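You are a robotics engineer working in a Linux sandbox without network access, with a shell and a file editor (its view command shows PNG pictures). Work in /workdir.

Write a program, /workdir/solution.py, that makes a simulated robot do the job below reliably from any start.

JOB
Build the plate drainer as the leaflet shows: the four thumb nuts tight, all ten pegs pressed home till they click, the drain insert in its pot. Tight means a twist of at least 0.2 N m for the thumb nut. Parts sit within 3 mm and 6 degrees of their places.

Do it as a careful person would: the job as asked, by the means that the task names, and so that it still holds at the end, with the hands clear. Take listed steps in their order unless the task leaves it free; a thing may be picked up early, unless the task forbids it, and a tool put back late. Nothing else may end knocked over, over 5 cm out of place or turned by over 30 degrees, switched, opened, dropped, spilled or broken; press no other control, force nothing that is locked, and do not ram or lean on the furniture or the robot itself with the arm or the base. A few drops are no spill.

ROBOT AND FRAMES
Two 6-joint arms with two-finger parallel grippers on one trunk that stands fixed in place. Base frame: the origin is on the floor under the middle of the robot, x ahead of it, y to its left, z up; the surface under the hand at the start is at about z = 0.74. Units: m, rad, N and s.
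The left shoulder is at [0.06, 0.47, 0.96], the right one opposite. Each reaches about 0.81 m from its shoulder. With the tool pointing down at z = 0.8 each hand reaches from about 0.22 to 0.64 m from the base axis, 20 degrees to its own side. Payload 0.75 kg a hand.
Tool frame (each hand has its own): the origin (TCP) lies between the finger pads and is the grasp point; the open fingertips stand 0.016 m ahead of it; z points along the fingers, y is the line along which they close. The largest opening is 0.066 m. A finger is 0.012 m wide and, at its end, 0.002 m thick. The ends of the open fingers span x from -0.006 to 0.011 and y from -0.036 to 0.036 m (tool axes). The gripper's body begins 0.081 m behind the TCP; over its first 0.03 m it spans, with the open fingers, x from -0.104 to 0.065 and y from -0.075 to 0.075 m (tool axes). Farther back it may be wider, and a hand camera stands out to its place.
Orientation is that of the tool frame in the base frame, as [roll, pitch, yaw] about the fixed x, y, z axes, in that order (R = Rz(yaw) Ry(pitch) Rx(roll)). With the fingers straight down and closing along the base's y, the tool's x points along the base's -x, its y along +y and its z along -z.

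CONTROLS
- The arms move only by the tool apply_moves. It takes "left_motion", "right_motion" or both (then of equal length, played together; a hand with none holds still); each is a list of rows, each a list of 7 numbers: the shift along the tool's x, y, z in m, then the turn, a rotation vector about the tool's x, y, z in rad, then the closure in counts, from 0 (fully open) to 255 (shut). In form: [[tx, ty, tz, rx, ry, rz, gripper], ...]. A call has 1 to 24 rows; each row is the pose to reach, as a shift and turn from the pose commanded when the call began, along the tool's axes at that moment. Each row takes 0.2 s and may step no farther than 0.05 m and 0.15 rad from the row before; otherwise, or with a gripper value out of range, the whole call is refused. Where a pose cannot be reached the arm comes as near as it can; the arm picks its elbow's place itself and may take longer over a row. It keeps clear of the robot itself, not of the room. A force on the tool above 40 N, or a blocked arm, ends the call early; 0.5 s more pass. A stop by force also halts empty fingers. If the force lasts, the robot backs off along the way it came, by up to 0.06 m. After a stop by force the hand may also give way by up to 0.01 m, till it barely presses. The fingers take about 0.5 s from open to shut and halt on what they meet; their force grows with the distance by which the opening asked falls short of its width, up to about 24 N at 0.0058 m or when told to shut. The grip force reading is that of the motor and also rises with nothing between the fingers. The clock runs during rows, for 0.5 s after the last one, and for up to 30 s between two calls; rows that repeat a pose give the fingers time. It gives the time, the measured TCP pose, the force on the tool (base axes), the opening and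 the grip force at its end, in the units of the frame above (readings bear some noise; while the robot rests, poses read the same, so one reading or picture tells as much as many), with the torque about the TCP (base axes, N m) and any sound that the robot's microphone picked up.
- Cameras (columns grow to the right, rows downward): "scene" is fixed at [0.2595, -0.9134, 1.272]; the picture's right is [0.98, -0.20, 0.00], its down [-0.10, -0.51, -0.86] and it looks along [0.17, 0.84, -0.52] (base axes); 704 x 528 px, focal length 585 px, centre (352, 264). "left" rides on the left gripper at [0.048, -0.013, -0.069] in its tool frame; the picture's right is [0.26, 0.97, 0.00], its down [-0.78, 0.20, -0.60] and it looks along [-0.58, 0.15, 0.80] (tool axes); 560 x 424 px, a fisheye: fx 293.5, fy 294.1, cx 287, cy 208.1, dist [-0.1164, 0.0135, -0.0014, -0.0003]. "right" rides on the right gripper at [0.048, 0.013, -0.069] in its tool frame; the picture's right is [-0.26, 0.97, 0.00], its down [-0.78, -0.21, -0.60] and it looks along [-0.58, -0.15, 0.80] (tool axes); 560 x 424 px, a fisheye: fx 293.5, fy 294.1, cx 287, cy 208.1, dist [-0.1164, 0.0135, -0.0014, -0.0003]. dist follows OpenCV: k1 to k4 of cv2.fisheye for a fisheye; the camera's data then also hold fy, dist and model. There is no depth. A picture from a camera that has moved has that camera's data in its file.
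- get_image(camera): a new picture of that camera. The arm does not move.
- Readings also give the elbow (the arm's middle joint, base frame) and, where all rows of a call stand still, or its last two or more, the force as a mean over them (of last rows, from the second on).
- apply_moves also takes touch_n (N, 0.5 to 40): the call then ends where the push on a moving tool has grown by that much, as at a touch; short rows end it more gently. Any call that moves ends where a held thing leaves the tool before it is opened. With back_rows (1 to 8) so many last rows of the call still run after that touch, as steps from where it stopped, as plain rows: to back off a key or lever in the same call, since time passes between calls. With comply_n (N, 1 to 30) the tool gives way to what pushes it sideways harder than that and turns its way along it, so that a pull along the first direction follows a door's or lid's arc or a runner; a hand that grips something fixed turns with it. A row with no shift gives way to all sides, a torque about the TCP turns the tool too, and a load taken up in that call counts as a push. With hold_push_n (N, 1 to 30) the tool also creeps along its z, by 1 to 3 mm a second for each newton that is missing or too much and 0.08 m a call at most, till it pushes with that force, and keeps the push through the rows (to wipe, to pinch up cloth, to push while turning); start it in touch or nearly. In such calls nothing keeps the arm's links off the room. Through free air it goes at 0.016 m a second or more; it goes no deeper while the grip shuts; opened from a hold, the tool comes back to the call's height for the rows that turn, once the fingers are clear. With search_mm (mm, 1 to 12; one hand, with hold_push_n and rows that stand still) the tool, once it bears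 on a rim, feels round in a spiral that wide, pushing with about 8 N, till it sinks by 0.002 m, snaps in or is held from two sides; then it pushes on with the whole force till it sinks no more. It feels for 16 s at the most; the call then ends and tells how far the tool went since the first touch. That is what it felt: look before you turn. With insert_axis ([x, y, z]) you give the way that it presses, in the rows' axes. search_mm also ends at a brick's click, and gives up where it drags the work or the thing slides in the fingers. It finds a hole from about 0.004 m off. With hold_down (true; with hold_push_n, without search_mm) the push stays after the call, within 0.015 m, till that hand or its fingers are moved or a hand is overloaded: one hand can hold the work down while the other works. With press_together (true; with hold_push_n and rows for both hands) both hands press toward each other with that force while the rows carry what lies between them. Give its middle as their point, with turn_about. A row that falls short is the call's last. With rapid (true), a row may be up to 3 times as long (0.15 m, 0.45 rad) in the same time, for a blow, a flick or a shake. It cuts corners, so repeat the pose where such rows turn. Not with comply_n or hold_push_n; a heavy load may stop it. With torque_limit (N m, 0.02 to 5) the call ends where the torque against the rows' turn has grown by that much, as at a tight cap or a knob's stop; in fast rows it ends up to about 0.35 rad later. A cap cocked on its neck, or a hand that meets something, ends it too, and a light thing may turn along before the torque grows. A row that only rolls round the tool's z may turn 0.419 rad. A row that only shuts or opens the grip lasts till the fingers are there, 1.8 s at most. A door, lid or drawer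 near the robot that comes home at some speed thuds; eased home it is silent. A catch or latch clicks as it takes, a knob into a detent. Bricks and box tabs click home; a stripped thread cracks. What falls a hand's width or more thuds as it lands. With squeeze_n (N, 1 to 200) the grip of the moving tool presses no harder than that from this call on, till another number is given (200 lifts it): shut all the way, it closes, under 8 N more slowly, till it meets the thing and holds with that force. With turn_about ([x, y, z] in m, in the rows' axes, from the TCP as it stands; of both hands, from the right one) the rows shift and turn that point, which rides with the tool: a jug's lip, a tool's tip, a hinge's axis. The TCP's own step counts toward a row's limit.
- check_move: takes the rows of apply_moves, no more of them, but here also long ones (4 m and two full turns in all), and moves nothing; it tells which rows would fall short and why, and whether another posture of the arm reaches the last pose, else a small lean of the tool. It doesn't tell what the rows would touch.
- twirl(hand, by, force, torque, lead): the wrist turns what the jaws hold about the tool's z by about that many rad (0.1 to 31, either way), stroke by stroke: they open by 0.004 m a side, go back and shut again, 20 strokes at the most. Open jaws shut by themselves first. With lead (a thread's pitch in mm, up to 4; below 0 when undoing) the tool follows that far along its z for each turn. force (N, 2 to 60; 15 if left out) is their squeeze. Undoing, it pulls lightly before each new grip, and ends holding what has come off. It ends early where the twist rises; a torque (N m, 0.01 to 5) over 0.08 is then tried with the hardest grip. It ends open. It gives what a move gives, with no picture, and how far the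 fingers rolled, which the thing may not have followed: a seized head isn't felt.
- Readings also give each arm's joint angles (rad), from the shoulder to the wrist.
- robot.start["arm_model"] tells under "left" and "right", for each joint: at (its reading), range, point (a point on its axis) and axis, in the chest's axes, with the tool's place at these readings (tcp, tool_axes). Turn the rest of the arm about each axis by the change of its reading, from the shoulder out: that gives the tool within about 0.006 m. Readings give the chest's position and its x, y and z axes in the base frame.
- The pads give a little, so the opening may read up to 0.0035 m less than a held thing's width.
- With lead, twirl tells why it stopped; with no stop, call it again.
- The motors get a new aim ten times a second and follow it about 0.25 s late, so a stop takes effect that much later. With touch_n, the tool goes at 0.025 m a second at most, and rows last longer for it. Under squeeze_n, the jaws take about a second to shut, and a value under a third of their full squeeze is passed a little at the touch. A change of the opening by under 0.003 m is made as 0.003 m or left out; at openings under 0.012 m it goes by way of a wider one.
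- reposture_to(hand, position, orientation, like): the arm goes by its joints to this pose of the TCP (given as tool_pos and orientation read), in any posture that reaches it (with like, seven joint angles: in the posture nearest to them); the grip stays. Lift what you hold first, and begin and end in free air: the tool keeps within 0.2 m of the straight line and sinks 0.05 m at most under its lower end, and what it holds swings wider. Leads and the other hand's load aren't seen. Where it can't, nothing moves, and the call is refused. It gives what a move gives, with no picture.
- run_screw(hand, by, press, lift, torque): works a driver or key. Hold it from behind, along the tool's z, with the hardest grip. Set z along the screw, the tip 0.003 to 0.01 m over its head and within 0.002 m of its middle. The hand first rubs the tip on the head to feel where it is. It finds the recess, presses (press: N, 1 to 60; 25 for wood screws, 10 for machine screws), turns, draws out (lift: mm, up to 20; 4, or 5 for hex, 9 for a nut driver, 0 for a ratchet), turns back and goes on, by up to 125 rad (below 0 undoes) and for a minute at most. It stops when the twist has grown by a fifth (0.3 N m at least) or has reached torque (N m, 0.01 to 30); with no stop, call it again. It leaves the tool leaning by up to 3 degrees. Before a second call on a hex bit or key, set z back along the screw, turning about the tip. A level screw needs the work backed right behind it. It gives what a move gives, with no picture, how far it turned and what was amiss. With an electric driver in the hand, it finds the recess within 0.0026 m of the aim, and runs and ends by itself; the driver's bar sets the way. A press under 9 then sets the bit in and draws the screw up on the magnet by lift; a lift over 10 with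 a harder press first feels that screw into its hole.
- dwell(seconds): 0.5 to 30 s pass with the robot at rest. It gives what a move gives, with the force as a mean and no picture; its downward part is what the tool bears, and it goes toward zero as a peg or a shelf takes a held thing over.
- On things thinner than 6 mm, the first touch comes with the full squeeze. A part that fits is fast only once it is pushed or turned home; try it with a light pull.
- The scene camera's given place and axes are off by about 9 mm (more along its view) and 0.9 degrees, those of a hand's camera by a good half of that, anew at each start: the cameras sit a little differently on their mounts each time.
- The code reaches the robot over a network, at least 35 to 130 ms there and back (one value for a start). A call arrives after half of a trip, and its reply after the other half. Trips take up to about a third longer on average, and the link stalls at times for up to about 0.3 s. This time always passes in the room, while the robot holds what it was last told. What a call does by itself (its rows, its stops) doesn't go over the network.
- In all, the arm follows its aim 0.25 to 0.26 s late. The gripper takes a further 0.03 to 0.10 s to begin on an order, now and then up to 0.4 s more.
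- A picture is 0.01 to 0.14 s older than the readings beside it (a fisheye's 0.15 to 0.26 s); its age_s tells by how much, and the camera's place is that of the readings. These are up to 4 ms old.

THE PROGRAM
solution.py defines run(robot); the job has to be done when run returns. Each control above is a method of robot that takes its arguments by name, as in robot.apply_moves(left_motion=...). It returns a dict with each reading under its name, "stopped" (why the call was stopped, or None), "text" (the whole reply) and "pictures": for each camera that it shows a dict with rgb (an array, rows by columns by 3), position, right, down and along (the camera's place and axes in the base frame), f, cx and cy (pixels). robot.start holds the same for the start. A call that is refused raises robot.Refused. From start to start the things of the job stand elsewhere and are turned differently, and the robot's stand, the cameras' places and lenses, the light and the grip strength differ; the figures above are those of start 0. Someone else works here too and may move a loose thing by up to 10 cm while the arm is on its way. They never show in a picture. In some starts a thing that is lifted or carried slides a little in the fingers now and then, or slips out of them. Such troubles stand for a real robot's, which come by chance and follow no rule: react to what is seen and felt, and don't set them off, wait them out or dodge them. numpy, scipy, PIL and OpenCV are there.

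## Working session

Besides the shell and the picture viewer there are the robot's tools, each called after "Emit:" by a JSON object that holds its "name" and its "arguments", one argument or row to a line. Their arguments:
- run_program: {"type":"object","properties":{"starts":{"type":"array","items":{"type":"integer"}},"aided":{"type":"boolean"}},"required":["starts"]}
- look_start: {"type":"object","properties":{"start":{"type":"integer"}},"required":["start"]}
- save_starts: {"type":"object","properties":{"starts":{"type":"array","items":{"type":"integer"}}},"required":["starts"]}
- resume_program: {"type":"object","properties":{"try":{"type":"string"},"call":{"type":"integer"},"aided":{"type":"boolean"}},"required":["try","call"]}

Start 0 reads:
time_s: 0.0
left_tool_pos: [0.2895, 0.0146, 1.0403]
left_orientation: [3.13, -0.005, 3.141]
left_wrist_force: [1.1, -1.1, 1.0]
left_ft_torque: [0.01, 0.01, 0.03]
left_grip_width: 0.0659
left_grasp_force: 0.0
left_joint angles: [1.105, 0.609, 0.0, 0.733, 0.0, 1.813, 1.103]
left_elbow: [0.1589, 0.273, 1.172]
right_tool_pos: [0.3587, -0.2799, 1.0581]
right_orientation: [-3.135, -0.007, -3.14]
right_wrist_force: [-0.2, -1.0, -0.5]
right_ft_torque: [-0.03, -0.01, -0.01]
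right_grip_width: 0.0659
right_grasp_force: 0.1
right_joint angles: [0.567, -0.01, 0.0, 1.592, -0.002, 1.573, 0.565]
right_elbow: [0.1071, -0.44, 1.261]
chest position: [0.0001, -0.0001, 0.9599]
chest axes: [[1.0, 0.0, 0.0], [0.0, 1.0, 0.0], [0.0, 0.0, 1.0]]
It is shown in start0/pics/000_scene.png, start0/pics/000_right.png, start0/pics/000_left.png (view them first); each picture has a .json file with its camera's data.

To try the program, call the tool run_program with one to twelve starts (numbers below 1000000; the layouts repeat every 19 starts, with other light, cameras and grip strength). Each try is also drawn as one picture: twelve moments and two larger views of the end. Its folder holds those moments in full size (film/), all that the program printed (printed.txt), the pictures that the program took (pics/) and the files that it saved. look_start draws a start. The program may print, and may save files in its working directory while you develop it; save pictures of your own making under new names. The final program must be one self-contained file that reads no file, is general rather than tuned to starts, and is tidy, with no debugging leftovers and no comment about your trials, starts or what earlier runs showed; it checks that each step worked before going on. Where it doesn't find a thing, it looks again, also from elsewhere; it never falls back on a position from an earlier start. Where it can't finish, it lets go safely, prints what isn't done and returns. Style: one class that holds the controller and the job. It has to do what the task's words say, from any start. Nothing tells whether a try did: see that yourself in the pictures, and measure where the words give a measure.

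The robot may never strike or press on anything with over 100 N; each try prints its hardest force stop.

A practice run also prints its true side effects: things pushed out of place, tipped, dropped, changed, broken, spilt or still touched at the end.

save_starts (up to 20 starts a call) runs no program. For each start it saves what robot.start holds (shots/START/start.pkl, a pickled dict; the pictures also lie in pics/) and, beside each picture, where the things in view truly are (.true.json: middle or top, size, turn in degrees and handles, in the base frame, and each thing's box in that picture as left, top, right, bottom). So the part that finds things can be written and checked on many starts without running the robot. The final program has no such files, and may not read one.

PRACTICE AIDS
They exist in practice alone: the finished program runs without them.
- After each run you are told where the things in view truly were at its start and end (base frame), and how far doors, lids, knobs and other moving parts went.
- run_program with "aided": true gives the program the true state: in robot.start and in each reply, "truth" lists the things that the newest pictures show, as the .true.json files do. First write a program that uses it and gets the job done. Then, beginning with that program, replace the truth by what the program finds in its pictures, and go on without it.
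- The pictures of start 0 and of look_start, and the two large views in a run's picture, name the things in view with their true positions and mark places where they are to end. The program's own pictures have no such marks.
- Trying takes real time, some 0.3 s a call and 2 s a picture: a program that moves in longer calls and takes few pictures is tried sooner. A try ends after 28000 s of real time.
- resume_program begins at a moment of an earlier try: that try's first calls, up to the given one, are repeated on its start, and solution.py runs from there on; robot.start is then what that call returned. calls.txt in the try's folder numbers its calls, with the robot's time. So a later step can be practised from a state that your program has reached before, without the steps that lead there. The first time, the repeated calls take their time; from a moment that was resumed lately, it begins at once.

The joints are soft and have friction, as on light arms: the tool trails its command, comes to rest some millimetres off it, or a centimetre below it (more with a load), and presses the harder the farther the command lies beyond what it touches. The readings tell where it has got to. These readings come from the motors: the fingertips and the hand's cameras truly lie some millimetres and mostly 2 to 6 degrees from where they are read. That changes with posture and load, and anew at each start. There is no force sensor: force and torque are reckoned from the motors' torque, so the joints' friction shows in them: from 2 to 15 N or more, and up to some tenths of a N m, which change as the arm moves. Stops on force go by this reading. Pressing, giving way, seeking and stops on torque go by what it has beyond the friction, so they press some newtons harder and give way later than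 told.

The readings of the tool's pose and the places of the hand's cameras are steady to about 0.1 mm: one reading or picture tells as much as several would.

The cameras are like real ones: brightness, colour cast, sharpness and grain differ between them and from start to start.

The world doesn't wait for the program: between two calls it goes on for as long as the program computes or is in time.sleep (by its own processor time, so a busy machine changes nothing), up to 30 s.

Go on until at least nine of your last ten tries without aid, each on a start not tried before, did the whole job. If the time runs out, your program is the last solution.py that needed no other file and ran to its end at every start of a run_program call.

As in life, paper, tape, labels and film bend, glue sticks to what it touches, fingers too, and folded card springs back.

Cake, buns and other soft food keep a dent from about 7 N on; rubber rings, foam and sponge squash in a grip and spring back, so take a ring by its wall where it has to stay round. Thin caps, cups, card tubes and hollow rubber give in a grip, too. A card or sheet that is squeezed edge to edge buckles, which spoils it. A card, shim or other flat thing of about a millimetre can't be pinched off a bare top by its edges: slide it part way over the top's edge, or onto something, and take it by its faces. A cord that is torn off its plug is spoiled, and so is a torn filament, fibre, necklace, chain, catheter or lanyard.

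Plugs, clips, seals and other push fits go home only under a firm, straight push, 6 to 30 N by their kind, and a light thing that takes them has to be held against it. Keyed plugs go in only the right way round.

```bash
cd /workdir; ls -laR . | head -50; cat start0/pics/*.json; nproc; free -g; python3 -c "import sys, cv2, numpy, scipy; print(sys.version, cv2.__version__, numpy.__version__, scipy.__version__)"
```

```text
.:
total 16
drwxr-xr-x  4 agent agent 4096 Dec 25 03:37 .
drwxr-xr-x 22 root  root  4096 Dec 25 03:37 ..
drwxr-xr-x  2 agent agent 4096 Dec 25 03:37 pics
drwxr-xr-x  3 agent agent 4096 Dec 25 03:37 start0

./pics:
total 8
drwxr-xr-x 2 agent agent 4096 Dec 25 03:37 .
drwxr-xr-x 4 agent agent 4096 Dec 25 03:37 ..

./start0:
total 12
drwxr-xr-x 3 agent agent 4096 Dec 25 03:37 .
drwxr-xr-x 4 agent agent 4096 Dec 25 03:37 ..
drwxr-xr-x 2 agent agent 4096 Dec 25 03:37 pics

./start0/pics:
total 1136
drwxr-xr-x 2 agent agent   4096 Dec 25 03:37 .
drwxr-xr-x 3 agent agent   4096 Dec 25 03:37 ..
-rw-r--r-- 1 agent agent    274 Jan  1  1970 000_left.json
-rw-r--r-- 1 agent agent 325815 Jan  1  1970 000_left.png
-rw-r--r-- 1 agent agent    277 Jan  1  1970 000_right.json
-rw-r--r-- 1 agent agent 320126 Jan  1  1970 000_right.png
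-rw-r--r-- 1 agent agent    196 Jan  1  1970 000_scene.json
-rw-r--r-- 1 agent agent 490625 Jan  1  1970 000_scene.png
{"position": [0.242, 0.0015, 1.1099], "right": [-0.2555, 0.9668, 0.012], "down": [0.7794, 0.1986, 0.5943], "along": [0.5721, 0.1612, -0.8042], "f": 293.5, "cx": 287.0, "cy": 208.1, "fy": 294.1, "dist": [-0.1164, 0.0135, -0.0014, -0.0003], "model": "fisheye", "age_s": 0.194}{"position": [0.3119, -0.2664, 1.1282], "right": [0.2539, 0.9672, -0.0098], "down": [0.7808, -0.199, 0.5923], "along": [0.5709, -0.158, -0.8057], "f": 293.5, "cx": 287.0, "cy": 208.1, "fy": 294.1, "dist": [-0.1164, 0.0135, -0.0014, -0.0003], "model": "fisheye", "age_s": 0.207}{"position": [0.2595, -0.9134, 1.272], "right": [0.9808, -0.1952, 0.0], "down": [-0.1008, -0.5063, -0.8564], "along": [0.1671, 0.84, -0.5163], "f": 585.2, "cx": 352.0, "cy": 264.0, "age_s": 0.113}2
               total        used        free      shared  buff/cache   available
Mem:               3           0           3           0           0           3
Swap:              0           0           0
3.13.15 (main, Aug  5 2026, 12:25:43) [GCC 15.3.0] 4.12.0 2.3.5 1.16.1
```

View /workdir/start0/pics/000_scene.png

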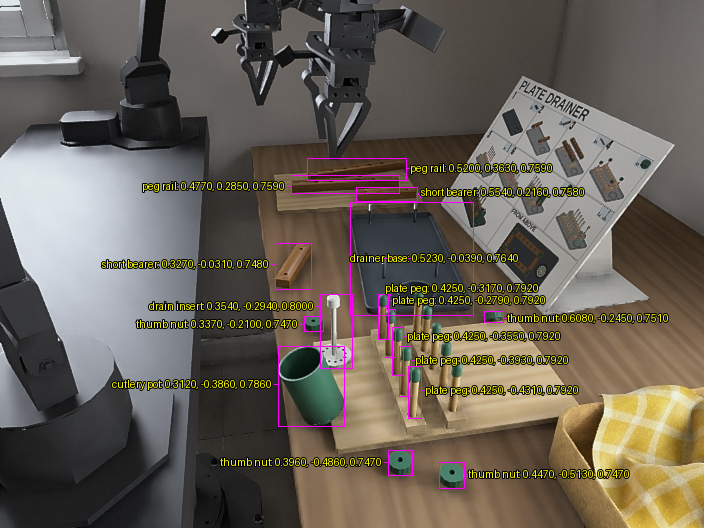

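View /workdir/start0/pics/000_right.png

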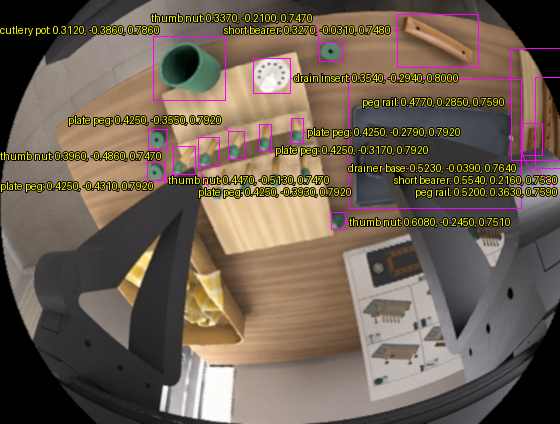

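View /workdir/start0/pics/000_left.png

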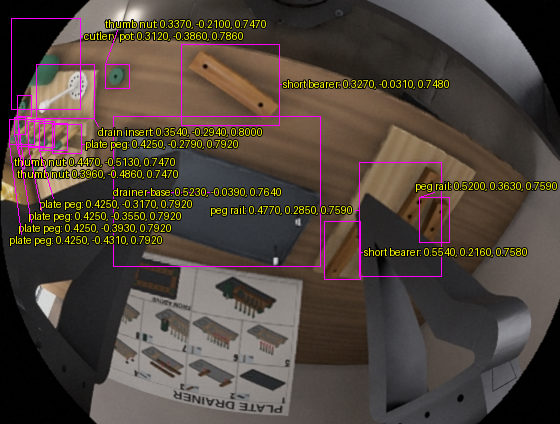

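Emit:
{"name": "save_starts", "arguments": {
  "starts": [0,1,2,3,4,5,6,7,8,9,10,11,12,13,14,15,16,17,18]
}}

```text
shots/0: start.pkl, pics/000_scene.true.json, pics/000_right.true.json, pics/000_left.true.json
shots/1: start.pkl, pics/000_scene.true.json, pics/000_right.true.json, pics/000_left.true.json
shots/2: start.pkl, pics/000_scene.true.json, pics/000_right.true.json, pics/000_left.true.json
shots/3: start.pkl, pics/000_scene.true.json, pics/000_right.true.json, pics/000_left.true.json
shots/4: start.pkl, pics/000_scene.true.json, pics/000_right.true.json, pics/000_left.true.json
shots/5: start.pkl, pics/000_scene.true.json, pics/000_right.true.json, pics/000_left.true.json
shots/6: start.pkl, pics/000_scene.true.json, pics/000_right.true.json, pics/000_left.true.json
shots/7: start.pkl, pics/000_scene.true.json, pics/000_right.true.json, pics/000_left.true.json
shots/8: start.pkl, pics/000_scene.true.json, pics/000_right.true.json, pics/000_left.true.json
shots/9: start.pkl, pics/000_scene.true.json, pics/000_right.true.json, pics/000_left.true.json
shots/10: start.pkl, pics/000_scene.true.json, pics/000_right.true.json, pics/000_left.true.json
shots/11: start.pkl, pics/000_scene.true.json, pics/000_right.true.json, pics/000_left.true.json
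shots/12: start.pkl, pics/000_scene.true.json, pics/000_right.true.json, pics/000_left.true.json
shots/13: start.pkl, pics/000_scene.true.json, pics/000_right.true.json, pics/000_left.true.json
shots/14: start.pkl, pics/000_scene.true.json, pics/000_right.true.json, pics/000_left.true.json
shots/15: start.pkl, pics/000_scene.true.json, pics/000_right.true.json, pics/000_left.true.json
shots/16: start.pkl, pics/000_scene.true.json, pics/000_right.true.json, pics/000_left.true.json
shots/17: start.pkl, pics/000_scene.true.json, pics/000_right.true.json, pics/000_left.true.json
shots/18: start.pkl, pics/000_scene.true.json, pics/000_right.true.json, pics/000_left.true.json
```

```bash
cd /workdir; ls -R shots/0; cat shots/0/pics/000_scene.true.json; echo; python3 -c "
import pickle
d=pickle.load(open('shots/0/start.pkl','rb'))
for k,v in d.items():
    if k=='pictures':
        for c,p in v.items(): print(c,{a:(b if a!='rgb' else b.shape) for a,b in p.items()})
    else: print(k,':',v)
"
```

```text
shots/0:
pics
start.pkl

shots/0/pics:
000_left.json
000_left.png
000_left.true.json
000_right.json
000_right.png
000_right.true.json
000_scene.json
000_scene.png
000_scene.true.json
{"time_s": 0.0, "things": [{"name": "drainer base", "centre": [0.523, -0.039, 0.764], "size": [0.335, 0.17, 0.049], "yaw": -96.0, "tilt": 0, "foot_top_z": [0.74, 0.789], "box": [350, 202, 473, 315]}, {"name": "short bearer", "centre": [0.327, -0.031, 0.748], "size": [0.128, 0.026, 0.016], "yaw": 66.0, "tilt": 0, "foot_top_z": [0.74, 0.756], "box": [275, 243, 311, 289]}, {"name": "peg rail", "centre": [0.477, 0.285, 0.759], "size": [0.24, 0.028, 0.018], "yaw": -2.0, "tilt": 0, "foot_top_z": [0.75, 0.768], "box": [291, 175, 399, 193]}, {"name": "short bearer", "centre": [0.554, 0.216, 0.758], "size":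 [0.128, 0.026, 0.016], "yaw": -2.0, "tilt": 0, "foot_top_z": [0.75, 0.766], "box": [356, 187, 417, 201]}, {"name": "peg rail", "centre": [0.52, 0.363, 0.759], "size": [0.24, 0.028, 0.018], "yaw": 11.0, "tilt": 0, "foot_top_z": [0.75, 0.768], "box": [307, 158, 406, 180]}, {"name": "cutlery pot", "centre": [0.312, -0.386, 0.786], "size": [0.056, 0.056, 0.08], "yaw": 99.0, "tilt": 18, "foot_top_z": [0.738, 0.834], "box": [278, 346, 344, 426]}, {"name": "drain insert", "centre": [0.354, -0.294, 0.8], "size": [0.049, 0.049, 0.1], "yaw": 57.0, "tilt": 0, "foot_top_z": [0.75, 0.85], "box": [320, 294, 352, 368]}, {"name": "thumb nut", "centre": [0.447, -0.513, 0.747], "size": [0.025, 0.025, 0.014], "yaw": -42.0, "tilt": 0, "foot_top_z": [0.74, 0.754], "box": [439, 462, 464, 488]}, {"name": "thumb nut", "centre": [0.337, -0.21, 0.747], "size": [0.025, 0.025, 0.014], "yaw": -84.0, "tilt": 0, "foot_top_z": [0.74, 0.754], "box": [304, 316, 323, 331]}, {"name": "thumb nut", "centre": [0.608, -0.245, 0.751], "size": [0.025, 0.025, 0.014], "yaw": -2.0, "tilt": 43, "foot_top_z": [0.737, 0.764], "box": [484, 311, 503, 322]}, {"name": "thumb nut", "centre": [0.396, -0.486, 0.747], "size": [0.025, 0.025, 0.014], "yaw": 95.0, "tilt": 0, "foot_top_z": [0.74, 0.754], "box": [388, 450, 412, 475]}, {"name": "plate peg", "centre": [0.425, -0.279, 0.792], "size": [0.012, 0.012, 0.085], "yaw": -90.0, "tilt": 0, "foot_top_z": [0.75, 0.835], "box": [378, 294, 388, 339]}, {"name": "plate peg", "centre": [0.425, -0.317, 0.792], "size": [0.012, 0.012, 0.085], "yaw": -90.0, "tilt": 0, "foot_top_z": [0.75, 0.835], "box": [385, 309, 395, 357]}, {"name": "plate peg", "centre": [0.425, -0.355, 0.792], "size": [0.012, 0.012, 0.085], "yaw": -90.0, "tilt": 0, "foot_top_z": [0.75, 0.835], "box": [392, 327, 403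, 375]}, {"name": "plate peg", "centre": [0.425, -0.393, 0.792], "size": [0.012, 0.012, 0.085], "yaw": -90.0, "tilt": 0, "foot_top_z": [0.75, 0.835], "box": [399, 346, 411, 396]}, {"name": "plate peg", "centre": [0.425, -0.431, 0.792], "size": [0.012, 0.012, 0.085], "yaw": -90.0, "tilt": 0, "foot_top_z": [0.75, 0.835], "box": [408, 366, 421, 418]}]}
stopped : None
text : time_s: 0.0
left_tool_pos: [0.2895, 0.0146, 1.0403]
left_orientation: [3.13, -0.005, 3.141]
left_wrist_force: [1.1, -1.1, 1.0]
left_ft_torque: [0.01, 0.01, 0.03]
left_grip_width: 0.0659
left_grasp_force: 0.0
left_joint angles: [1.105, 0.609, 0.0, 0.733, 0.0, 1.813, 1.103]
left_elbow: [0.1589, 0.273, 1.172]
right_tool_pos: [0.3587, -0.2799, 1.0581]
right_orientation: [-3.135, -0.007, -3.14]
right_wrist_force: [-0.2, -1.0, -0.5]
right_ft_torque: [-0.03, -0.01, -0.01]
right_grip_width: 0.0659
right_grasp_force: 0.1
right_joint angles: [0.567, -0.01, 0.0, 1.592, -0.002, 1.573, 0.565]
right_elbow: [0.1071, -0.44, 1.261]
chest position: [0.0001, -0.0001, 0.9599]
chest axes: [[1.0, 0.0, 0.0], [0.0, 1.0, 0.0], [0.0, 0.0, 1.0]]
time_s : 0.0
left_tool_pos : [0.2895, 0.0146, 1.0403]
left_orientation : [3.13, -0.005, 3.141]
left_wrist_force : [1.1, -1.1, 1.0]
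left_ft_torque : [0.01, 0.01, 0.03]
left_grip_width : 0.0659
left_grasp_force : 0.0
left_joint angles : [1.105, 0.609, 0.0, 0.733, 0.0, 1.813, 1.103]
left_elbow : [0.1589, 0.273, 1.172]
right_tool_pos : [0.3587, -0.2799, 1.0581]
right_orientation : [-3.135, -0.007, -3.14]
right_wrist_force : [-0.2, -1.0, -0.5]
right_ft_torque : [-0.03, -0.01, -0.01]
right_grip_width : 0.0659
right_grasp_force : 0.1
right_joint angles : [0.567, -0.01, 0.0, 1.592, -0.002, 1.573, 0.565]
right_elbow : [0.1071, -0.44, 1.261]
chest position : [0.0001, -0.0001, 0.9599]
chest axes : [[1.0, 0.0, 0.0], [0.0, 1.0, 0.0], [0.0, 0.0, 1.0]]
scene {'position': array([ 0.2595, -0.9134,  1.272 ]), 'right': array([ 0.9808, -0.1952,  0.    ]), 'down': array([-0.1008, -0.5063, -0.8564]), 'along': array([ 0.1671,  0.84  , -0.5163]), 'f': 585.2, 'cx': 352.0, 'cy': 264.0, 'age_s': 0.113, 'rgb': (528, 704, 3)}
right {'position': array([ 0.3119, -0.2664,  1.1282]), 'right': array([ 0.2539,  0.9672, -0.0098]), 'down': array([ 0.7808, -0.199 ,  0.5923]), 'along': array([ 0.5709, -0.158 , -0.8057]), 'f': 293.5, 'cx': 287.0, 'cy': 208.1, 'fy': 294.1, 'dist': array([-0.1164,  0.0135, -0.0014, -0.0003]), 'model': 'fisheye', 'age_s': 0.207, 'rgb': (424, 560, 3)}
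left {'position': array([0.242 , 0.0015, 1.1099]), 'right': array([-0.2555,  0.9668,  0.012 ]), 'down': array([0.7794, 0.1986, 0.5943]), 'along': array([ 0.5721,  0.1612, -0.8042]), 'f': 293.5, 'cx': 287.0, 'cy': 208.1, 'fy': 294.1, 'dist': array([-0.1164,  0.0135, -0.0014, -0.0003]), 'model': 'fisheye', 'age_s': 0.194, 'rgb': (424, 560, 3)}
arm_model : {'left': {'at': [1.10444, 0.60929, 0.0, 0.73286, 0.0, 1.81322, 1.10305], 'range': [[-3.05433, 3.05433], [-1.81514, 1.22173], [0.0, 0.0], [0.03491, 3.10669], [-3.05433, 3.05433], [-1.8326, 2.19911], [-3.05433, 3.05433]], 'point': [[0.06, 0.47, -0.0481], [0.06, 0.47, 0.0], [0.06, 0.47, 0.0], [0.1592, 0.273, 0.2119], [0.2467, 0.099, 0.2572], [0.2905, 0.012, 0.2799], [0.2899, 0.0133, 0.1751]], 'axis': [[0.0, 0.0, -1.0], [0.8932, 0.4496, 0.0], [0.0, 0.0, 0.0], [0.8932, 0.4496, 0.0], [-0.4379, 0.87, -0.2265], [0.8932, 0.4496, 0.0], [0.0062, -0.0125, 0.9999]], 'slides': [False, False, False, False, False, False, False], 'tcp': [0.2894, 0.0145, 0.0802], 'tool_axes': [[-1.0, 0.0006, 0.0055], [0.0006, 0.9999, 0.0125], [-0.0055, 0.0125, -0.9999]]}, 'right': {'at': [0.56723, -0.01134, 0.0, 1.59104, -0.00105, 1.57202, 0.56479], 'range': [[-3.05433, 3.05433], [-1.81514, 1.22173], [0.0, 0.0], [0.03491, 3.10669], [-3.05433, 3.05433], [-1.8326, 2.19911], [-3.05433, 3.05433]], 'point': [[0.06, -0.47, -0.048], [0.06, -0.47, 0.0], [0.06, -0.47, 0.0], [0.1074, -0.4398, 0.3007], [0.276, -0.3324, 0.2989], [0.3604, -0.2786, 0.298], [0.3595, -0.2793, 0.1932]], 'axis': [[0.0, 0.0, 1.0], [-0.5374, 0.8434, 0.0], [0.0, 0.0, 0.0], [-0.5374, 0.8434, 0.0], [0.8433, 0.5373, -0.009], [-0.5374, 0.8434, -0.001], [-0.0082, -0.0063, -0.9999]], 'slides': [False, False, False, False, False, False, False], 'tcp': [0.3588, -0.2799, 0.0982], 'tool_axes': [[-1.0, -0.0018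, 0.0074], [-0.0018, 1.0, -0.0063], [-0.0074, -0.0063, -1.0]]}}
```

```bash
cd /workdir; mkdir -p v; python3 -c "
from PIL import Image
im=Image.open('shots/0/pics/000_scene.png'); im.resize((1408,1056),Image.LANCZOS).save('v/a.png')
im.crop((430,60,690,330)).resize((1300,1350),Image.LANCZOS).save('v/b.png')
"
python3 - <<'E'
import json
for s in range(19):
    th={}
    for c in ['scene','left','right']:
        for t in json.load(open(f'/workdir/shots/{s}/pics/000_{c}.true.json'))['things']:
            th[(t['name'],tuple(t['centre']))]=t
    print('==',s)
    pegs=[]
    for k,t in sorted(th.items()):
        if t['name']=='plate peg': pegs.append(t['centre'][:3]); continue
        print('  ',t['name'],t['centre'],t['size'],t['yaw'],t['tilt'],t['foot_top_z'])
    print('   pegs',len(pegs),pegs[0],pegs[-1])
E
```

```text
== 0
   cutlery pot [0.312, -0.386, 0.786] [0.056, 0.056, 0.08] 99.0 18 [0.738, 0.834]
   drain insert [0.354, -0.294, 0.8] [0.049, 0.049, 0.1] 57.0 0 [0.75, 0.85]
   drainer base [0.523, -0.039, 0.764] [0.335, 0.17, 0.049] -96.0 0 [0.74, 0.789]
   peg rail [0.477, 0.285, 0.759] [0.24, 0.028, 0.018] -2.0 0 [0.75, 0.768]
   peg rail [0.52, 0.363, 0.759] [0.24, 0.028, 0.018] 11.0 0 [0.75, 0.768]
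   short bearer [0.327, -0.031, 0.748] [0.128, 0.026, 0.016] 66.0 0 [0.74, 0.756]
   short bearer [0.554, 0.216, 0.758] [0.128, 0.026, 0.016] -2.0 0 [0.75, 0.766]
   thumb nut [0.337, -0.21, 0.747] [0.025, 0.025, 0.014] -84.0 0 [0.74, 0.754]
   thumb nut [0.396, -0.486, 0.747] [0.025, 0.025, 0.014] 95.0 0 [0.74, 0.754]
   thumb nut [0.447, -0.513, 0.747] [0.025, 0.025, 0.014] -42.0 0 [0.74, 0.754]
   thumb nut [0.608, -0.245, 0.751] [0.025, 0.025, 0.014] -2.0 43 [0.737, 0.764]
   pegs 5 [0.425, -0.431, 0.792] [0.425, -0.279, 0.792]
== 1
   cutlery pot [0.335, -0.159, 0.78] [0.056, 0.056, 0.08] 166.0 0 [0.74, 0.82]
   drain insert [0.314, -0.439, 0.79] [0.049, 0.049, 0.1] -164.0 0 [0.74, 0.84]
   drainer base [0.474, -0.011, 0.764] [0.335, 0.17, 0.049] -91.0 0 [0.74, 0.789]
   peg rail [0.431, 0.314, 0.759] [0.24, 0.028, 0.018] -4.0 0 [0.75, 0.768]
   peg rail [0.468, 0.458, 0.756] [0.24, 0.028, 0.018] 133.0 4 [0.74, 0.771]
   short bearer [0.297, 0.088, 0.748] [0.128, 0.026, 0.016] -96.0 0 [0.74, 0.756]
   short bearer [0.349, 0.238, 0.758] [0.128, 0.026, 0.016] -23.0 0 [0.75, 0.766]
   thumb nut [0.273, -0.342, 0.752] [0.025, 0.025, 0.014] 93.0 57 [0.738, 0.766]
   thumb nut [0.513, -0.222, 0.757] [0.025, 0.025, 0.014] 5.0 0 [0.75, 0.764]
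   thumb nut [0.515, -0.357, 0.757] [0.025, 0.025, 0.014] -89.0 0 [0.75, 0.764]
   thumb nut [0.596, -0.11, 0.747] [0.025, 0.025, 0.014] 17.0 0 [0.74, 0.754]
   pegs 5 [0.375, -0.381, 0.792] [0.375, -0.229, 0.792]
== 2
   cutlery pot [0.457, -0.53, 0.78] [0.056, 0.056, 0.08] 58.0 0 [0.74, 0.82]
   drain insert [0.363, -0.256, 0.8] [0.049, 0.049, 0.1] 128.0 0 [0.75, 0.85]
   drainer base [0.527, -0.049, 0.764] [0.335, 0.17, 0.049] -93.0 0 [0.74, 0.789]
   peg rail [0.47, 0.27, 0.759] [0.24, 0.028, 0.018] 8.0 0 [0.75, 0.768]
   peg rail [0.493, 0.359, 0.759] [0.24, 0.028, 0.018] -167.0 0 [0.75, 0.768]
   short bearer [0.358, 0.129, 0.755] [0.128, 0.026, 0.016] 150.0 8 [0.74, 0.769]
   short bearer [0.637, 0.239, 0.757] [0.128, 0.026, 0.016] -164.0 8 [0.74, 0.774]
   thumb nut [0.318, -0.494, 0.747] [0.025, 0.025, 0.014] -117.0 0 [0.74, 0.754]
   thumb nut [0.339, -0.087, 0.747] [0.025, 0.025, 0.014] -23.0 0 [0.74, 0.754]
   thumb nut [0.596, -0.422, 0.757] [0.025, 0.025, 0.014] -105.0 0 [0.75, 0.764]
   thumb nut [0.639, -0.401, 0.757] [0.025, 0.025, 0.014] 11.0 0 [0.75, 0.764]
   pegs 5 [0.425, -0.431, 0.792] [0.425, -0.279, 0.792]
== 3
   cutlery pot [0.573, -0.225, 0.79] [0.056, 0.056, 0.08] 17.0 0 [0.75, 0.83]
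   drain insert [0.355, -0.408, 0.79] [0.049, 0.049, 0.1] 48.0 0 [0.74, 0.84]
   drainer base [0.496, 0.075, 0.764] [0.335, 0.17, 0.049] -86.0 0 [0.74, 0.789]
   peg rail [0.447, 0.379, 0.759] [0.24, 0.028, 0.018] 1.0 0 [0.75, 0.768]
   peg rail [0.48, 0.536, 0.755] [0.24, 0.028, 0.018] 128.0 4 [0.74, 0.771]
   short bearer [0.282, 0.232, 0.748] [0.128, 0.026, 0.016] 97.0 0 [0.74, 0.756]
   short bearer [0.509, 0.335, 0.758] [0.128, 0.026, 0.016] 179.0 0 [0.75, 0.766]
   thumb nut [0.28, -0.016, 0.747] [0.025, 0.025, 0.014] 151.0 0 [0.74, 0.754]
   thumb nut [0.303, 0.08, 0.747] [0.025, 0.025, 0.014] 163.0 0 [0.74, 0.754]
   thumb nut [0.331, -0.076, 0.747] [0.025, 0.025, 0.014] 105.0 0 [0.74, 0.754]
   thumb nut [0.58, -0.291, 0.757] [0.025, 0.025, 0.014] -61.0 0 [0.75, 0.764]
   pegs 5 [0.375, -0.331, 0.792] [0.375, -0.179, 0.792]
== 4
   cutlery pot [0.514, -0.465, 0.78] [0.056, 0.056, 0.08] 90.0 0 [0.74, 0.82]
   drain insert [0.371, -0.431, 0.79] [0.049, 0.049, 0.1] -54.0 0 [0.74, 0.84]
   drainer base [0.542, -0.002, 0.764] [0.335, 0.17, 0.049] -93.0 0 [0.74, 0.789]
   peg rail [0.414, 0.402, 0.759] [0.24, 0.028, 0.018] -3.0 0 [0.75, 0.768]
   peg rail [0.458, 0.318, 0.759] [0.24, 0.028, 0.018] 3.0 0 [0.75, 0.768]
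   short bearer [0.338, -0.014, 0.748] [0.128, 0.026, 0.016] -106.0 0 [0.74, 0.756]
   short bearer [0.358, 0.16, 0.748] [0.128, 0.026, 0.016] 178.0 0 [0.74, 0.756]
   thumb nut [0.299, -0.442, 0.747] [0.025, 0.025, 0.014] -141.0 0 [0.74, 0.754]
   thumb nut [0.365, -0.177, 0.747] [0.025, 0.025, 0.014] 164.0 0 [0.74, 0.754]
   thumb nut [0.408, -0.181, 0.747] [0.025, 0.025, 0.014] -178.0 0 [0.74, 0.754]
   thumb nut [0.575, -0.212, 0.757] [0.025, 0.025, 0.014] 22.0 0 [0.75, 0.764]
   pegs 5 [0.425, -0.381, 0.792] [0.425, -0.229, 0.792]
== 5
   cutlery pot [0.67, -0.36, 0.785] [0.056, 0.056, 0.08] -62.0 12 [0.738, 0.831]
   drain insert [0.496, -0.504, 0.79] [0.049, 0.049, 0.1] 54.0 0 [0.74, 0.84]
   drainer base [0.52, -0.065, 0.764] [0.335, 0.17, 0.049] -93.0 0 [0.74, 0.789]
   peg rail [0.461, 0.254, 0.759] [0.24, 0.028, 0.018] 3.0 0 [0.75, 0.768]
   peg rail [0.472, 0.403, 0.756] [0.24, 0.028, 0.018] -67.0 3 [0.74, 0.772]
   short bearer [0.318, 0.121, 0.755] [0.128, 0.026, 0.016] -83.0 7 [0.74, 0.771]
   short bearer [0.637, 0.257, 0.753] [0.128, 0.026, 0.016] 95.0 90 [0.74, 0.766]
   thumb nut [0.38, -0.245, 0.75] [0.025, 0.025, 0.014] -155.0 28 [0.737, 0.763]
   thumb nut [0.399, -0.466, 0.75] [0.025, 0.025, 0.014] 70.0 33 [0.734, 0.765]
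   thumb nut [0.511, -0.437, 0.757] [0.025, 0.025, 0.014] -144.0 0 [0.75, 0.764]
   thumb nut [0.646, -0.18, 0.747] [0.025, 0.025, 0.014] -169.0 0 [0.74, 0.754]
   pegs 5 [0.425, -0.431, 0.792] [0.425, -0.279, 0.792]
== 6
   cutlery pot [0.661, -0.342, 0.786] [0.056, 0.056, 0.08] 23.0 15 [0.737, 0.834]
   drain insert [0.423, -0.465, 0.79] [0.049, 0.049, 0.1] 161.0 0 [0.74, 0.84]
   drainer base [0.522, -0.017, 0.764] [0.335, 0.17, 0.049] -88.0 0 [0.74, 0.789]
   peg rail [0.485, 0.305, 0.759] [0.24, 0.028, 0.018] 0.0 0 [0.75, 0.768]
   peg rail [0.544, 0.441, 0.749] [0.24, 0.028, 0.018] -6.0 0 [0.74, 0.758]
   short bearer [0.344, 0.207, 0.758] [0.128, 0.026, 0.016] -90.0 0 [0.75, 0.766]
   short bearer [0.656, 0.253, 0.756] [0.128, 0.026, 0.016] 13.0 7 [0.74, 0.772]
   thumb nut [0.303, -0.121, 0.747] [0.025, 0.025, 0.014] -123.0 0 [0.74, 0.754]
   thumb nut [0.31, -0.218, 0.747] [0.025, 0.025, 0.014] 68.0 0 [0.74, 0.754]
   thumb nut [0.311, -0.39, 0.747] [0.025, 0.025, 0.014] 129.0 0 [0.74, 0.754]
   thumb nut [0.339, -0.282, 0.757] [0.025, 0.025, 0.014] -21.0 0 [0.75, 0.764]
   pegs 5 [0.425, -0.381, 0.792] [0.425, -0.229, 0.792]
== 7
   cutlery pot [0.354, -0.526, 0.78] [0.056, 0.056, 0.08] 93.0 0 [0.74, 0.82]
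   drain insert [0.452, -0.506, 0.79] [0.049, 0.049, 0.1] 30.0 0 [0.74, 0.84]
   drainer base [0.534, -0.034, 0.764] [0.335, 0.17, 0.049] -91.0 0 [0.74, 0.789]
   peg rail [0.485, 0.282, 0.759] [0.24, 0.028, 0.018] -11.0 0 [0.75, 0.768]
   peg rail [0.549, 0.413, 0.756] [0.24, 0.028, 0.018] 113.0 4 [0.74, 0.772]
   short bearer [0.339, 0.007, 0.748] [0.128, 0.026, 0.016] 137.0 0 [0.74, 0.756]
   short bearer [0.551, 0.203, 0.758] [0.128, 0.026, 0.016] -11.0 0 [0.75, 0.766]
   thumb nut [0.293, -0.365, 0.747] [0.025, 0.025, 0.014] 138.0 0 [0.74, 0.754]
   thumb nut [0.304, -0.284, 0.747] [0.025, 0.025, 0.014] 81.0 0 [0.74, 0.754]
   thumb nut [0.593, -0.243, 0.749] [0.025, 0.025, 0.014] -9.0 21 [0.737, 0.762]
   thumb nut [0.649, -0.322, 0.751] [0.025, 0.025, 0.014] 2.0 48 [0.737, 0.765]
   pegs 5 [0.425, -0.431, 0.792] [0.425, -0.279, 0.792]
== 8
   cutlery pot [0.458, -0.523, 0.78] [0.056, 0.056, 0.08] -108.0 0 [0.74, 0.82]
   drain insert [0.725, -0.394, 0.756] [0.049, 0.049, 0.1] 103.0 100 [0.714, 0.797]
   drainer base [0.536, -0.049, 0.764] [0.335, 0.17, 0.049] -92.0 0 [0.74, 0.789]
   peg rail [0.478, 0.376, 0.749] [0.24, 0.028, 0.018] 178.0 0 [0.74, 0.758]
   peg rail [0.494, 0.246, 0.759] [0.24, 0.028, 0.018] -1.0 0 [0.75, 0.768]
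   short bearer [0.343, 0.047, 0.748] [0.128, 0.026, 0.016] 133.0 0 [0.74, 0.756]
   short bearer [0.61, 0.296, 0.758] [0.128, 0.026, 0.016] 6.0 0 [0.75, 0.766]
   thumb nut [0.394, -0.195, 0.747] [0.025, 0.025, 0.014] 81.0 0 [0.74, 0.754]
   thumb nut [0.527, -0.49, 0.747] [0.025, 0.025, 0.014] -99.0 0 [0.74, 0.754]
   thumb nut [0.557, -0.404, 0.757] [0.025, 0.025, 0.014] -159.0 0 [0.75, 0.764]
   thumb nut [0.605, -0.247, 0.752] [0.025, 0.025, 0.014] -102.0 49 [0.737, 0.767]
   pegs 5 [0.425, -0.431, 0.792] [0.425, -0.279, 0.792]
== 9
   cutlery pot [0.514, -0.458, 0.78] [0.056, 0.056, 0.08] -9.0 0 [0.74, 0.82]
   drain insert [0.36, -0.179, 0.79] [0.049, 0.049, 0.1] 0.0 0 [0.74, 0.84]
   drainer base [0.512, 0.01, 0.764] [0.335, 0.17, 0.049] -81.0 0 [0.74, 0.789]
   peg rail [0.472, 0.318, 0.759] [0.24, 0.028, 0.018] 3.0 0 [0.75, 0.768]
   peg rail [0.532, 0.442, 0.756] [0.24, 0.028, 0.018] -17.0 8 [0.74, 0.773]
   short bearer [0.367, 0.271, 0.758] [0.128, 0.026, 0.016] -178.0 0 [0.75, 0.766]
   short bearer [0.555, 0.257, 0.758] [0.128, 0.026, 0.016] 3.0 0 [0.75, 0.766]
   thumb nut [0.305, -0.356, 0.747] [0.025, 0.025, 0.014] 10.0 0 [0.74, 0.754]
   thumb nut [0.333, -0.423, 0.747] [0.025, 0.025, 0.014] 37.0 0 [0.74, 0.754]
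   thumb nut [0.349, -0.473, 0.747] [0.025, 0.025, 0.014] -146.0 0 [0.74, 0.754]
   thumb nut [0.609, -0.229, 0.757] [0.025, 0.025, 0.014] -137.0 0 [0.75, 0.764]
   pegs 5 [0.425, -0.381, 0.792] [0.425, -0.229, 0.792]
== 10
   cutlery pot [0.415, -0.443, 0.78] [0.056, 0.056, 0.08] 87.0 0 [0.74, 0.82]
   drain insert [0.67, -0.306, 0.794] [0.049, 0.049, 0.1] 107.0 14 [0.738, 0.85]
   drainer base [0.52, 0.0, 0.764] [0.335, 0.17, 0.049] -90.0 0 [0.74, 0.789]
   peg rail [0.476, 0.315, 0.759] [0.24, 0.028, 0.018] 8.0 0 [0.75, 0.768]
   peg rail [0.549, 0.409, 0.759] [0.24, 0.028, 0.018] -174.0 0 [0.75, 0.768]
   short bearer [0.329, 0.115, 0.748] [0.128, 0.026, 0.016] -124.0 0 [0.74, 0.756]
   short bearer [0.651, 0.288, 0.756] [0.128, 0.026, 0.016] 7.0 7 [0.74, 0.772]
   thumb nut [0.306, -0.317, 0.747] [0.025, 0.025, 0.014] 23.0 0 [0.74, 0.754]
   thumb nut [0.354, -0.443, 0.747] [0.025, 0.025, 0.014] 104.0 0 [0.74, 0.754]
   thumb nut [0.538, -0.288, 0.757] [0.025, 0.025, 0.014] -21.0 0 [0.75, 0.764]
   thumb nut [0.558, -0.195, 0.749] [0.025, 0.025, 0.014] 85.0 24 [0.738, 0.761]
   pegs 5 [0.425, -0.381, 0.792] [0.425, -0.229, 0.792]
== 11
   cutlery pot [0.393, -0.135, 0.78] [0.056, 0.056, 0.08] -143.0 0 [0.74, 0.82]
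   drain insert [0.442, -0.453, 0.79] [0.049, 0.049, 0.1] 24.0 0 [0.74, 0.84]
   drainer base [0.57, 0.0, 0.764] [0.335, 0.17, 0.049] -90.0 0 [0.74, 0.789]
   peg rail [0.442, 0.446, 0.755] [0.24, 0.028, 0.018] -10.0 8 [0.74, 0.771]
   peg rail [0.513, 0.326, 0.759] [0.24, 0.028, 0.018] 6.0 0 [0.75, 0.768]
   short bearer [0.413, 0.117, 0.748] [0.128, 0.026, 0.016] -95.0 0 [0.74, 0.756]
   short bearer [0.599, 0.27, 0.758] [0.128, 0.026, 0.016] 6.0 0 [0.75, 0.766]
   thumb nut [0.346, -0.024, 0.747] [0.025, 0.025, 0.014] -70.0 0 [0.74, 0.754]
   thumb nut [0.355, -0.216, 0.747] [0.025, 0.025, 0.014] 58.0 0 [0.74, 0.754]
   thumb nut [0.642, -0.23, 0.757] [0.025, 0.025, 0.014] 43.0 0 [0.75, 0.764]
   thumb nut [0.702, -0.331, 0.752] [0.025, 0.025, 0.014] -80.0 90 [0.735, 0.77]
   pegs 5 [0.475, -0.381, 0.792] [0.475, -0.229, 0.792]
== 12
   cutlery pot [0.624, -0.214, 0.79] [0.056, 0.056, 0.08] -84.0 0 [0.75, 0.83]
   drain insert [0.444, -0.406, 0.79] [0.049, 0.049, 0.1] -164.0 0 [0.74, 0.84]
   drainer base [0.534, 0.044, 0.764] [0.335, 0.17, 0.049] -97.0 0 [0.74, 0.789]
   peg rail [0.447, 0.542, 0.756] [0.24, 0.028, 0.018] 112.0 3 [0.74, 0.771]
   peg rail [0.481, 0.384, 0.759] [0.24, 0.028, 0.018] 2.0 0 [0.75, 0.768]
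   short bearer [0.465, 0.293, 0.758] [0.128, 0.026, 0.016] -157.0 0 [0.75, 0.766]
   short bearer [0.635, 0.36, 0.758] [0.128, 0.026, 0.016] -81.0 0 [0.75, 0.766]
   thumb nut [0.305, -0.328, 0.747] [0.025, 0.025, 0.014] -55.0 0 [0.74, 0.754]
   thumb nut [0.307, -0.233, 0.747] [0.025, 0.025, 0.014] -132.0 0 [0.74, 0.754]
   thumb nut [0.323, -0.01, 0.747] [0.025, 0.025, 0.014] -88.0 0 [0.74, 0.754]
   thumb nut [0.394, -0.086, 0.747] [0.025, 0.025, 0.014] 141.0 0 [0.74, 0.754]
   pegs 5 [0.425, -0.331, 0.792] [0.425, -0.179, 0.792]
== 13
   cutlery pot [0.54, -0.271, 0.79] [0.056, 0.056, 0.08] 106.0 0 [0.75, 0.83]
   drain insert [0.618, -0.358, 0.794] [0.049, 0.049, 0.1] -56.0 15 [0.737, 0.851]
   drainer base [0.463, -0.013, 0.764] [0.335, 0.17, 0.049] -94.0 0 [0.74, 0.789]
   peg rail [0.42, 0.362, 0.759] [0.24, 0.028, 0.018] 4.0 0 [0.75, 0.768]
   peg rail [0.425, 0.297, 0.759] [0.24, 0.028, 0.018] 4.0 0 [0.75, 0.768]
   short bearer [0.306, 0.195, 0.758] [0.128, 0.026, 0.016] 68.0 0 [0.75, 0.766]
   short bearer [0.386, 0.434, 0.753] [0.128, 0.026, 0.016] -151.0 24 [0.74, 0.765]
   thumb nut [0.266, -0.293, 0.747] [0.025, 0.025, 0.014] 28.0 0 [0.74, 0.754]
   thumb nut [0.271, -0.118, 0.747] [0.025, 0.025, 0.014] 19.0 0 [0.74, 0.754]
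   thumb nut [0.355, -0.434, 0.747] [0.025, 0.025, 0.014] -122.0 0 [0.74, 0.754]
   thumb nut [0.474, -0.425, 0.747] [0.025, 0.025, 0.014] 155.0 0 [0.74, 0.754]
   pegs 5 [0.375, -0.381, 0.792] [0.375, -0.229, 0.792]
== 14
   cutlery pot [0.59, -0.178, 0.79] [0.056, 0.056, 0.08] -40.0 0 [0.75, 0.83]
   drain insert [0.673, -0.317, 0.8] [0.049, 0.049, 0.1] -56.0 0 [0.75, 0.85]
   drainer base [0.582, 0.067, 0.764] [0.335, 0.17, 0.049] -92.0 0 [0.74, 0.789]
   peg rail [0.552, 0.382, 0.759] [0.24, 0.028, 0.018] -2.0 0 [0.75, 0.768]
   peg rail [0.604, 0.472, 0.759] [0.24, 0.028, 0.018] 168.0 0 [0.75, 0.768]
   short bearer [0.419, 0.121, 0.748] [0.128, 0.026, 0.016] -68.0 0 [0.74, 0.756]
   short bearer [0.629, 0.313, 0.758] [0.128, 0.026, 0.016] -2.0 0 [0.75, 0.766]
   thumb nut [0.359, -0.344, 0.747] [0.025, 0.025, 0.014] -170.0 0 [0.74, 0.754]
   thumb nut [0.436, -0.122, 0.747] [0.025, 0.025, 0.014] -23.0 0 [0.74, 0.754]
   thumb nut [0.684, -0.243, 0.757] [0.025, 0.025, 0.014] 173.0 0 [0.75, 0.764]
   thumb nut [0.684, -0.138, 0.747] [0.025, 0.025, 0.014] 169.0 0 [0.74, 0.754]
   pegs 5 [0.475, -0.331, 0.792] [0.475, -0.179, 0.792]
== 15
   cutlery pot [0.634, -0.406, 0.79] [0.056, 0.056, 0.08] 116.0 0 [0.75, 0.83]
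   drain insert [0.453, -0.487, 0.79] [0.049, 0.049, 0.1] -5.0 0 [0.74, 0.84]
   drainer base [0.533, -0.045, 0.764] [0.335, 0.17, 0.049] -104.0 0 [0.74, 0.789]
   peg rail [0.426, 0.369, 0.758] [0.24, 0.028, 0.018] -161.0 10 [0.74, 0.777]
   peg rail [0.485, 0.263, 0.759] [0.24, 0.028, 0.018] -2.0 0 [0.75, 0.768]
   short bearer [0.372, 0.201, 0.758] [0.128, 0.026, 0.016] -25.0 0 [0.75, 0.766]
   short bearer [0.585, 0.201, 0.758] [0.128, 0.026, 0.016] -165.0 0 [0.75, 0.766]
   thumb nut [0.305, -0.041, 0.747] [0.025, 0.025, 0.014] 51.0 0 [0.74, 0.754]
   thumb nut [0.32, -0.434, 0.749] [0.025, 0.025, 0.014] 150.0 23 [0.736, 0.762]
   thumb nut [0.325, -0.179, 0.747] [0.025, 0.025, 0.014] 13.0 0 [0.74, 0.754]
   thumb nut [0.525, -0.292, 0.757] [0.025, 0.025, 0.014] 2.0 0 [0.75, 0.764]
   pegs 5 [0.425, -0.431, 0.792] [0.425, -0.279, 0.792]
== 16
   cutlery pot [0.369, -0.225, 0.78] [0.056, 0.056, 0.08] 18.0 0 [0.74, 0.82]
   drain insert [0.302, -0.448, 0.79] [0.049, 0.049, 0.1] -56.0 0 [0.74, 0.84]
   drainer base [0.518, -0.048, 0.764] [0.335, 0.17, 0.049] -87.0 0 [0.74, 0.789]
   peg rail [0.475, 0.271, 0.759] [0.24, 0.028, 0.018] -5.0 0 [0.75, 0.768]
   peg rail [0.481, 0.336, 0.759] [0.24, 0.028, 0.018] -5.0 0 [0.75, 0.768]
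   short bearer [0.388, 0.066, 0.748] [0.128, 0.026, 0.016] 97.0 0 [0.74, 0.756]
   short bearer [0.508, 0.413, 0.748] [0.128, 0.026, 0.016] 25.0 0 [0.74, 0.756]
   thumb nut [0.327, -0.076, 0.747] [0.025, 0.025, 0.014] -63.0 0 [0.74, 0.754]
   thumb nut [0.505, -0.473, 0.747] [0.025, 0.025, 0.014] 121.0 0 [0.74, 0.754]
   thumb nut [0.559, -0.336, 0.757] [0.025, 0.025, 0.014] 142.0 0 [0.75, 0.764]
   thumb nut [0.6, -0.243, 0.752] [0.025, 0.025, 0.014] 77.0 90 [0.74, 0.765]
   pegs 5 [0.428, -0.432, 0.792] [0.43, -0.28, 0.792]
== 17
   cutlery pot [0.583, -0.179, 0.79] [0.056, 0.056, 0.08] -73.0 0 [0.75, 0.83]
   drain insert [0.308, -0.366, 0.79] [0.049, 0.049, 0.1] -120.0 0 [0.74, 0.84]
   drainer base [0.513, 0.051, 0.764] [0.335, 0.17, 0.049] -88.0 0 [0.74, 0.789]
   peg rail [0.479, 0.354, 0.759] [0.24, 0.028, 0.018] 3.0 0 [0.75, 0.768]
   peg rail [0.508, 0.494, 0.749] [0.24, 0.028, 0.018] 0.0 0 [0.74, 0.758]
   short bearer [0.369, 0.129, 0.748] [0.128, 0.026, 0.016] -110.0 0 [0.74, 0.756]
   short bearer [0.52, 0.397, 0.758] [0.128, 0.026, 0.016] 3.0 0 [0.75, 0.766]
   thumb nut [0.305, -0.112, 0.747] [0.025, 0.025, 0.014] 34.0 0 [0.74, 0.754]
   thumb nut [0.422, -0.427, 0.747] [0.025, 0.025, 0.014] 178.0 0 [0.74, 0.754]
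   thumb nut [0.512, -0.402, 0.747] [0.025, 0.025, 0.014] 93.0 0 [0.74, 0.754]
   thumb nut [0.637, -0.074, 0.747] [0.025, 0.025, 0.014] -101.0 0 [0.74, 0.754]
   pegs 5 [0.425, -0.331, 0.792] [0.425, -0.179, 0.792]
== 18
   cutlery pot [0.301, -0.32, 0.785] [0.056, 0.056, 0.08] 0.0 12 [0.74, 0.83]
   drain insert [0.632, -0.336, 0.8] [0.049, 0.049, 0.1] 75.0 0 [0.75, 0.85]
   drainer base [0.545, -0.038, 0.764] [0.335, 0.17, 0.049] -88.0 0 [0.74, 0.789]
   peg rail [0.485, 0.313, 0.759] [0.24, 0.028, 0.018] -178.0 0 [0.75, 0.768]
   peg rail [0.486, 0.265, 0.759] [0.24, 0.028, 0.018] 4.0 0 [0.75, 0.768]
   short bearer [0.324, 0.128, 0.754] [0.128, 0.026, 0.016] -100.0 13 [0.74, 0.769]
   short bearer [0.445, 0.391, 0.753] [0.128, 0.026, 0.016] -14.0 10 [0.74, 0.767]
   thumb nut [0.317, -0.159, 0.747] [0.025, 0.025, 0.014] -148.0 0 [0.74, 0.754]
   thumb nut [0.334, -0.213, 0.747] [0.025, 0.025, 0.014] -128.0 0 [0.74, 0.754]
   thumb nut [0.335, -0.416, 0.757] [0.025, 0.025, 0.014] -80.0 0 [0.75, 0.764]
   thumb nut [0.411, -0.49, 0.747] [0.025, 0.025, 0.014] 127.0 0 [0.74, 0.754]
   pegs 5 [0.425, -0.431, 0.792] [0.425, -0.279, 0.792]
```

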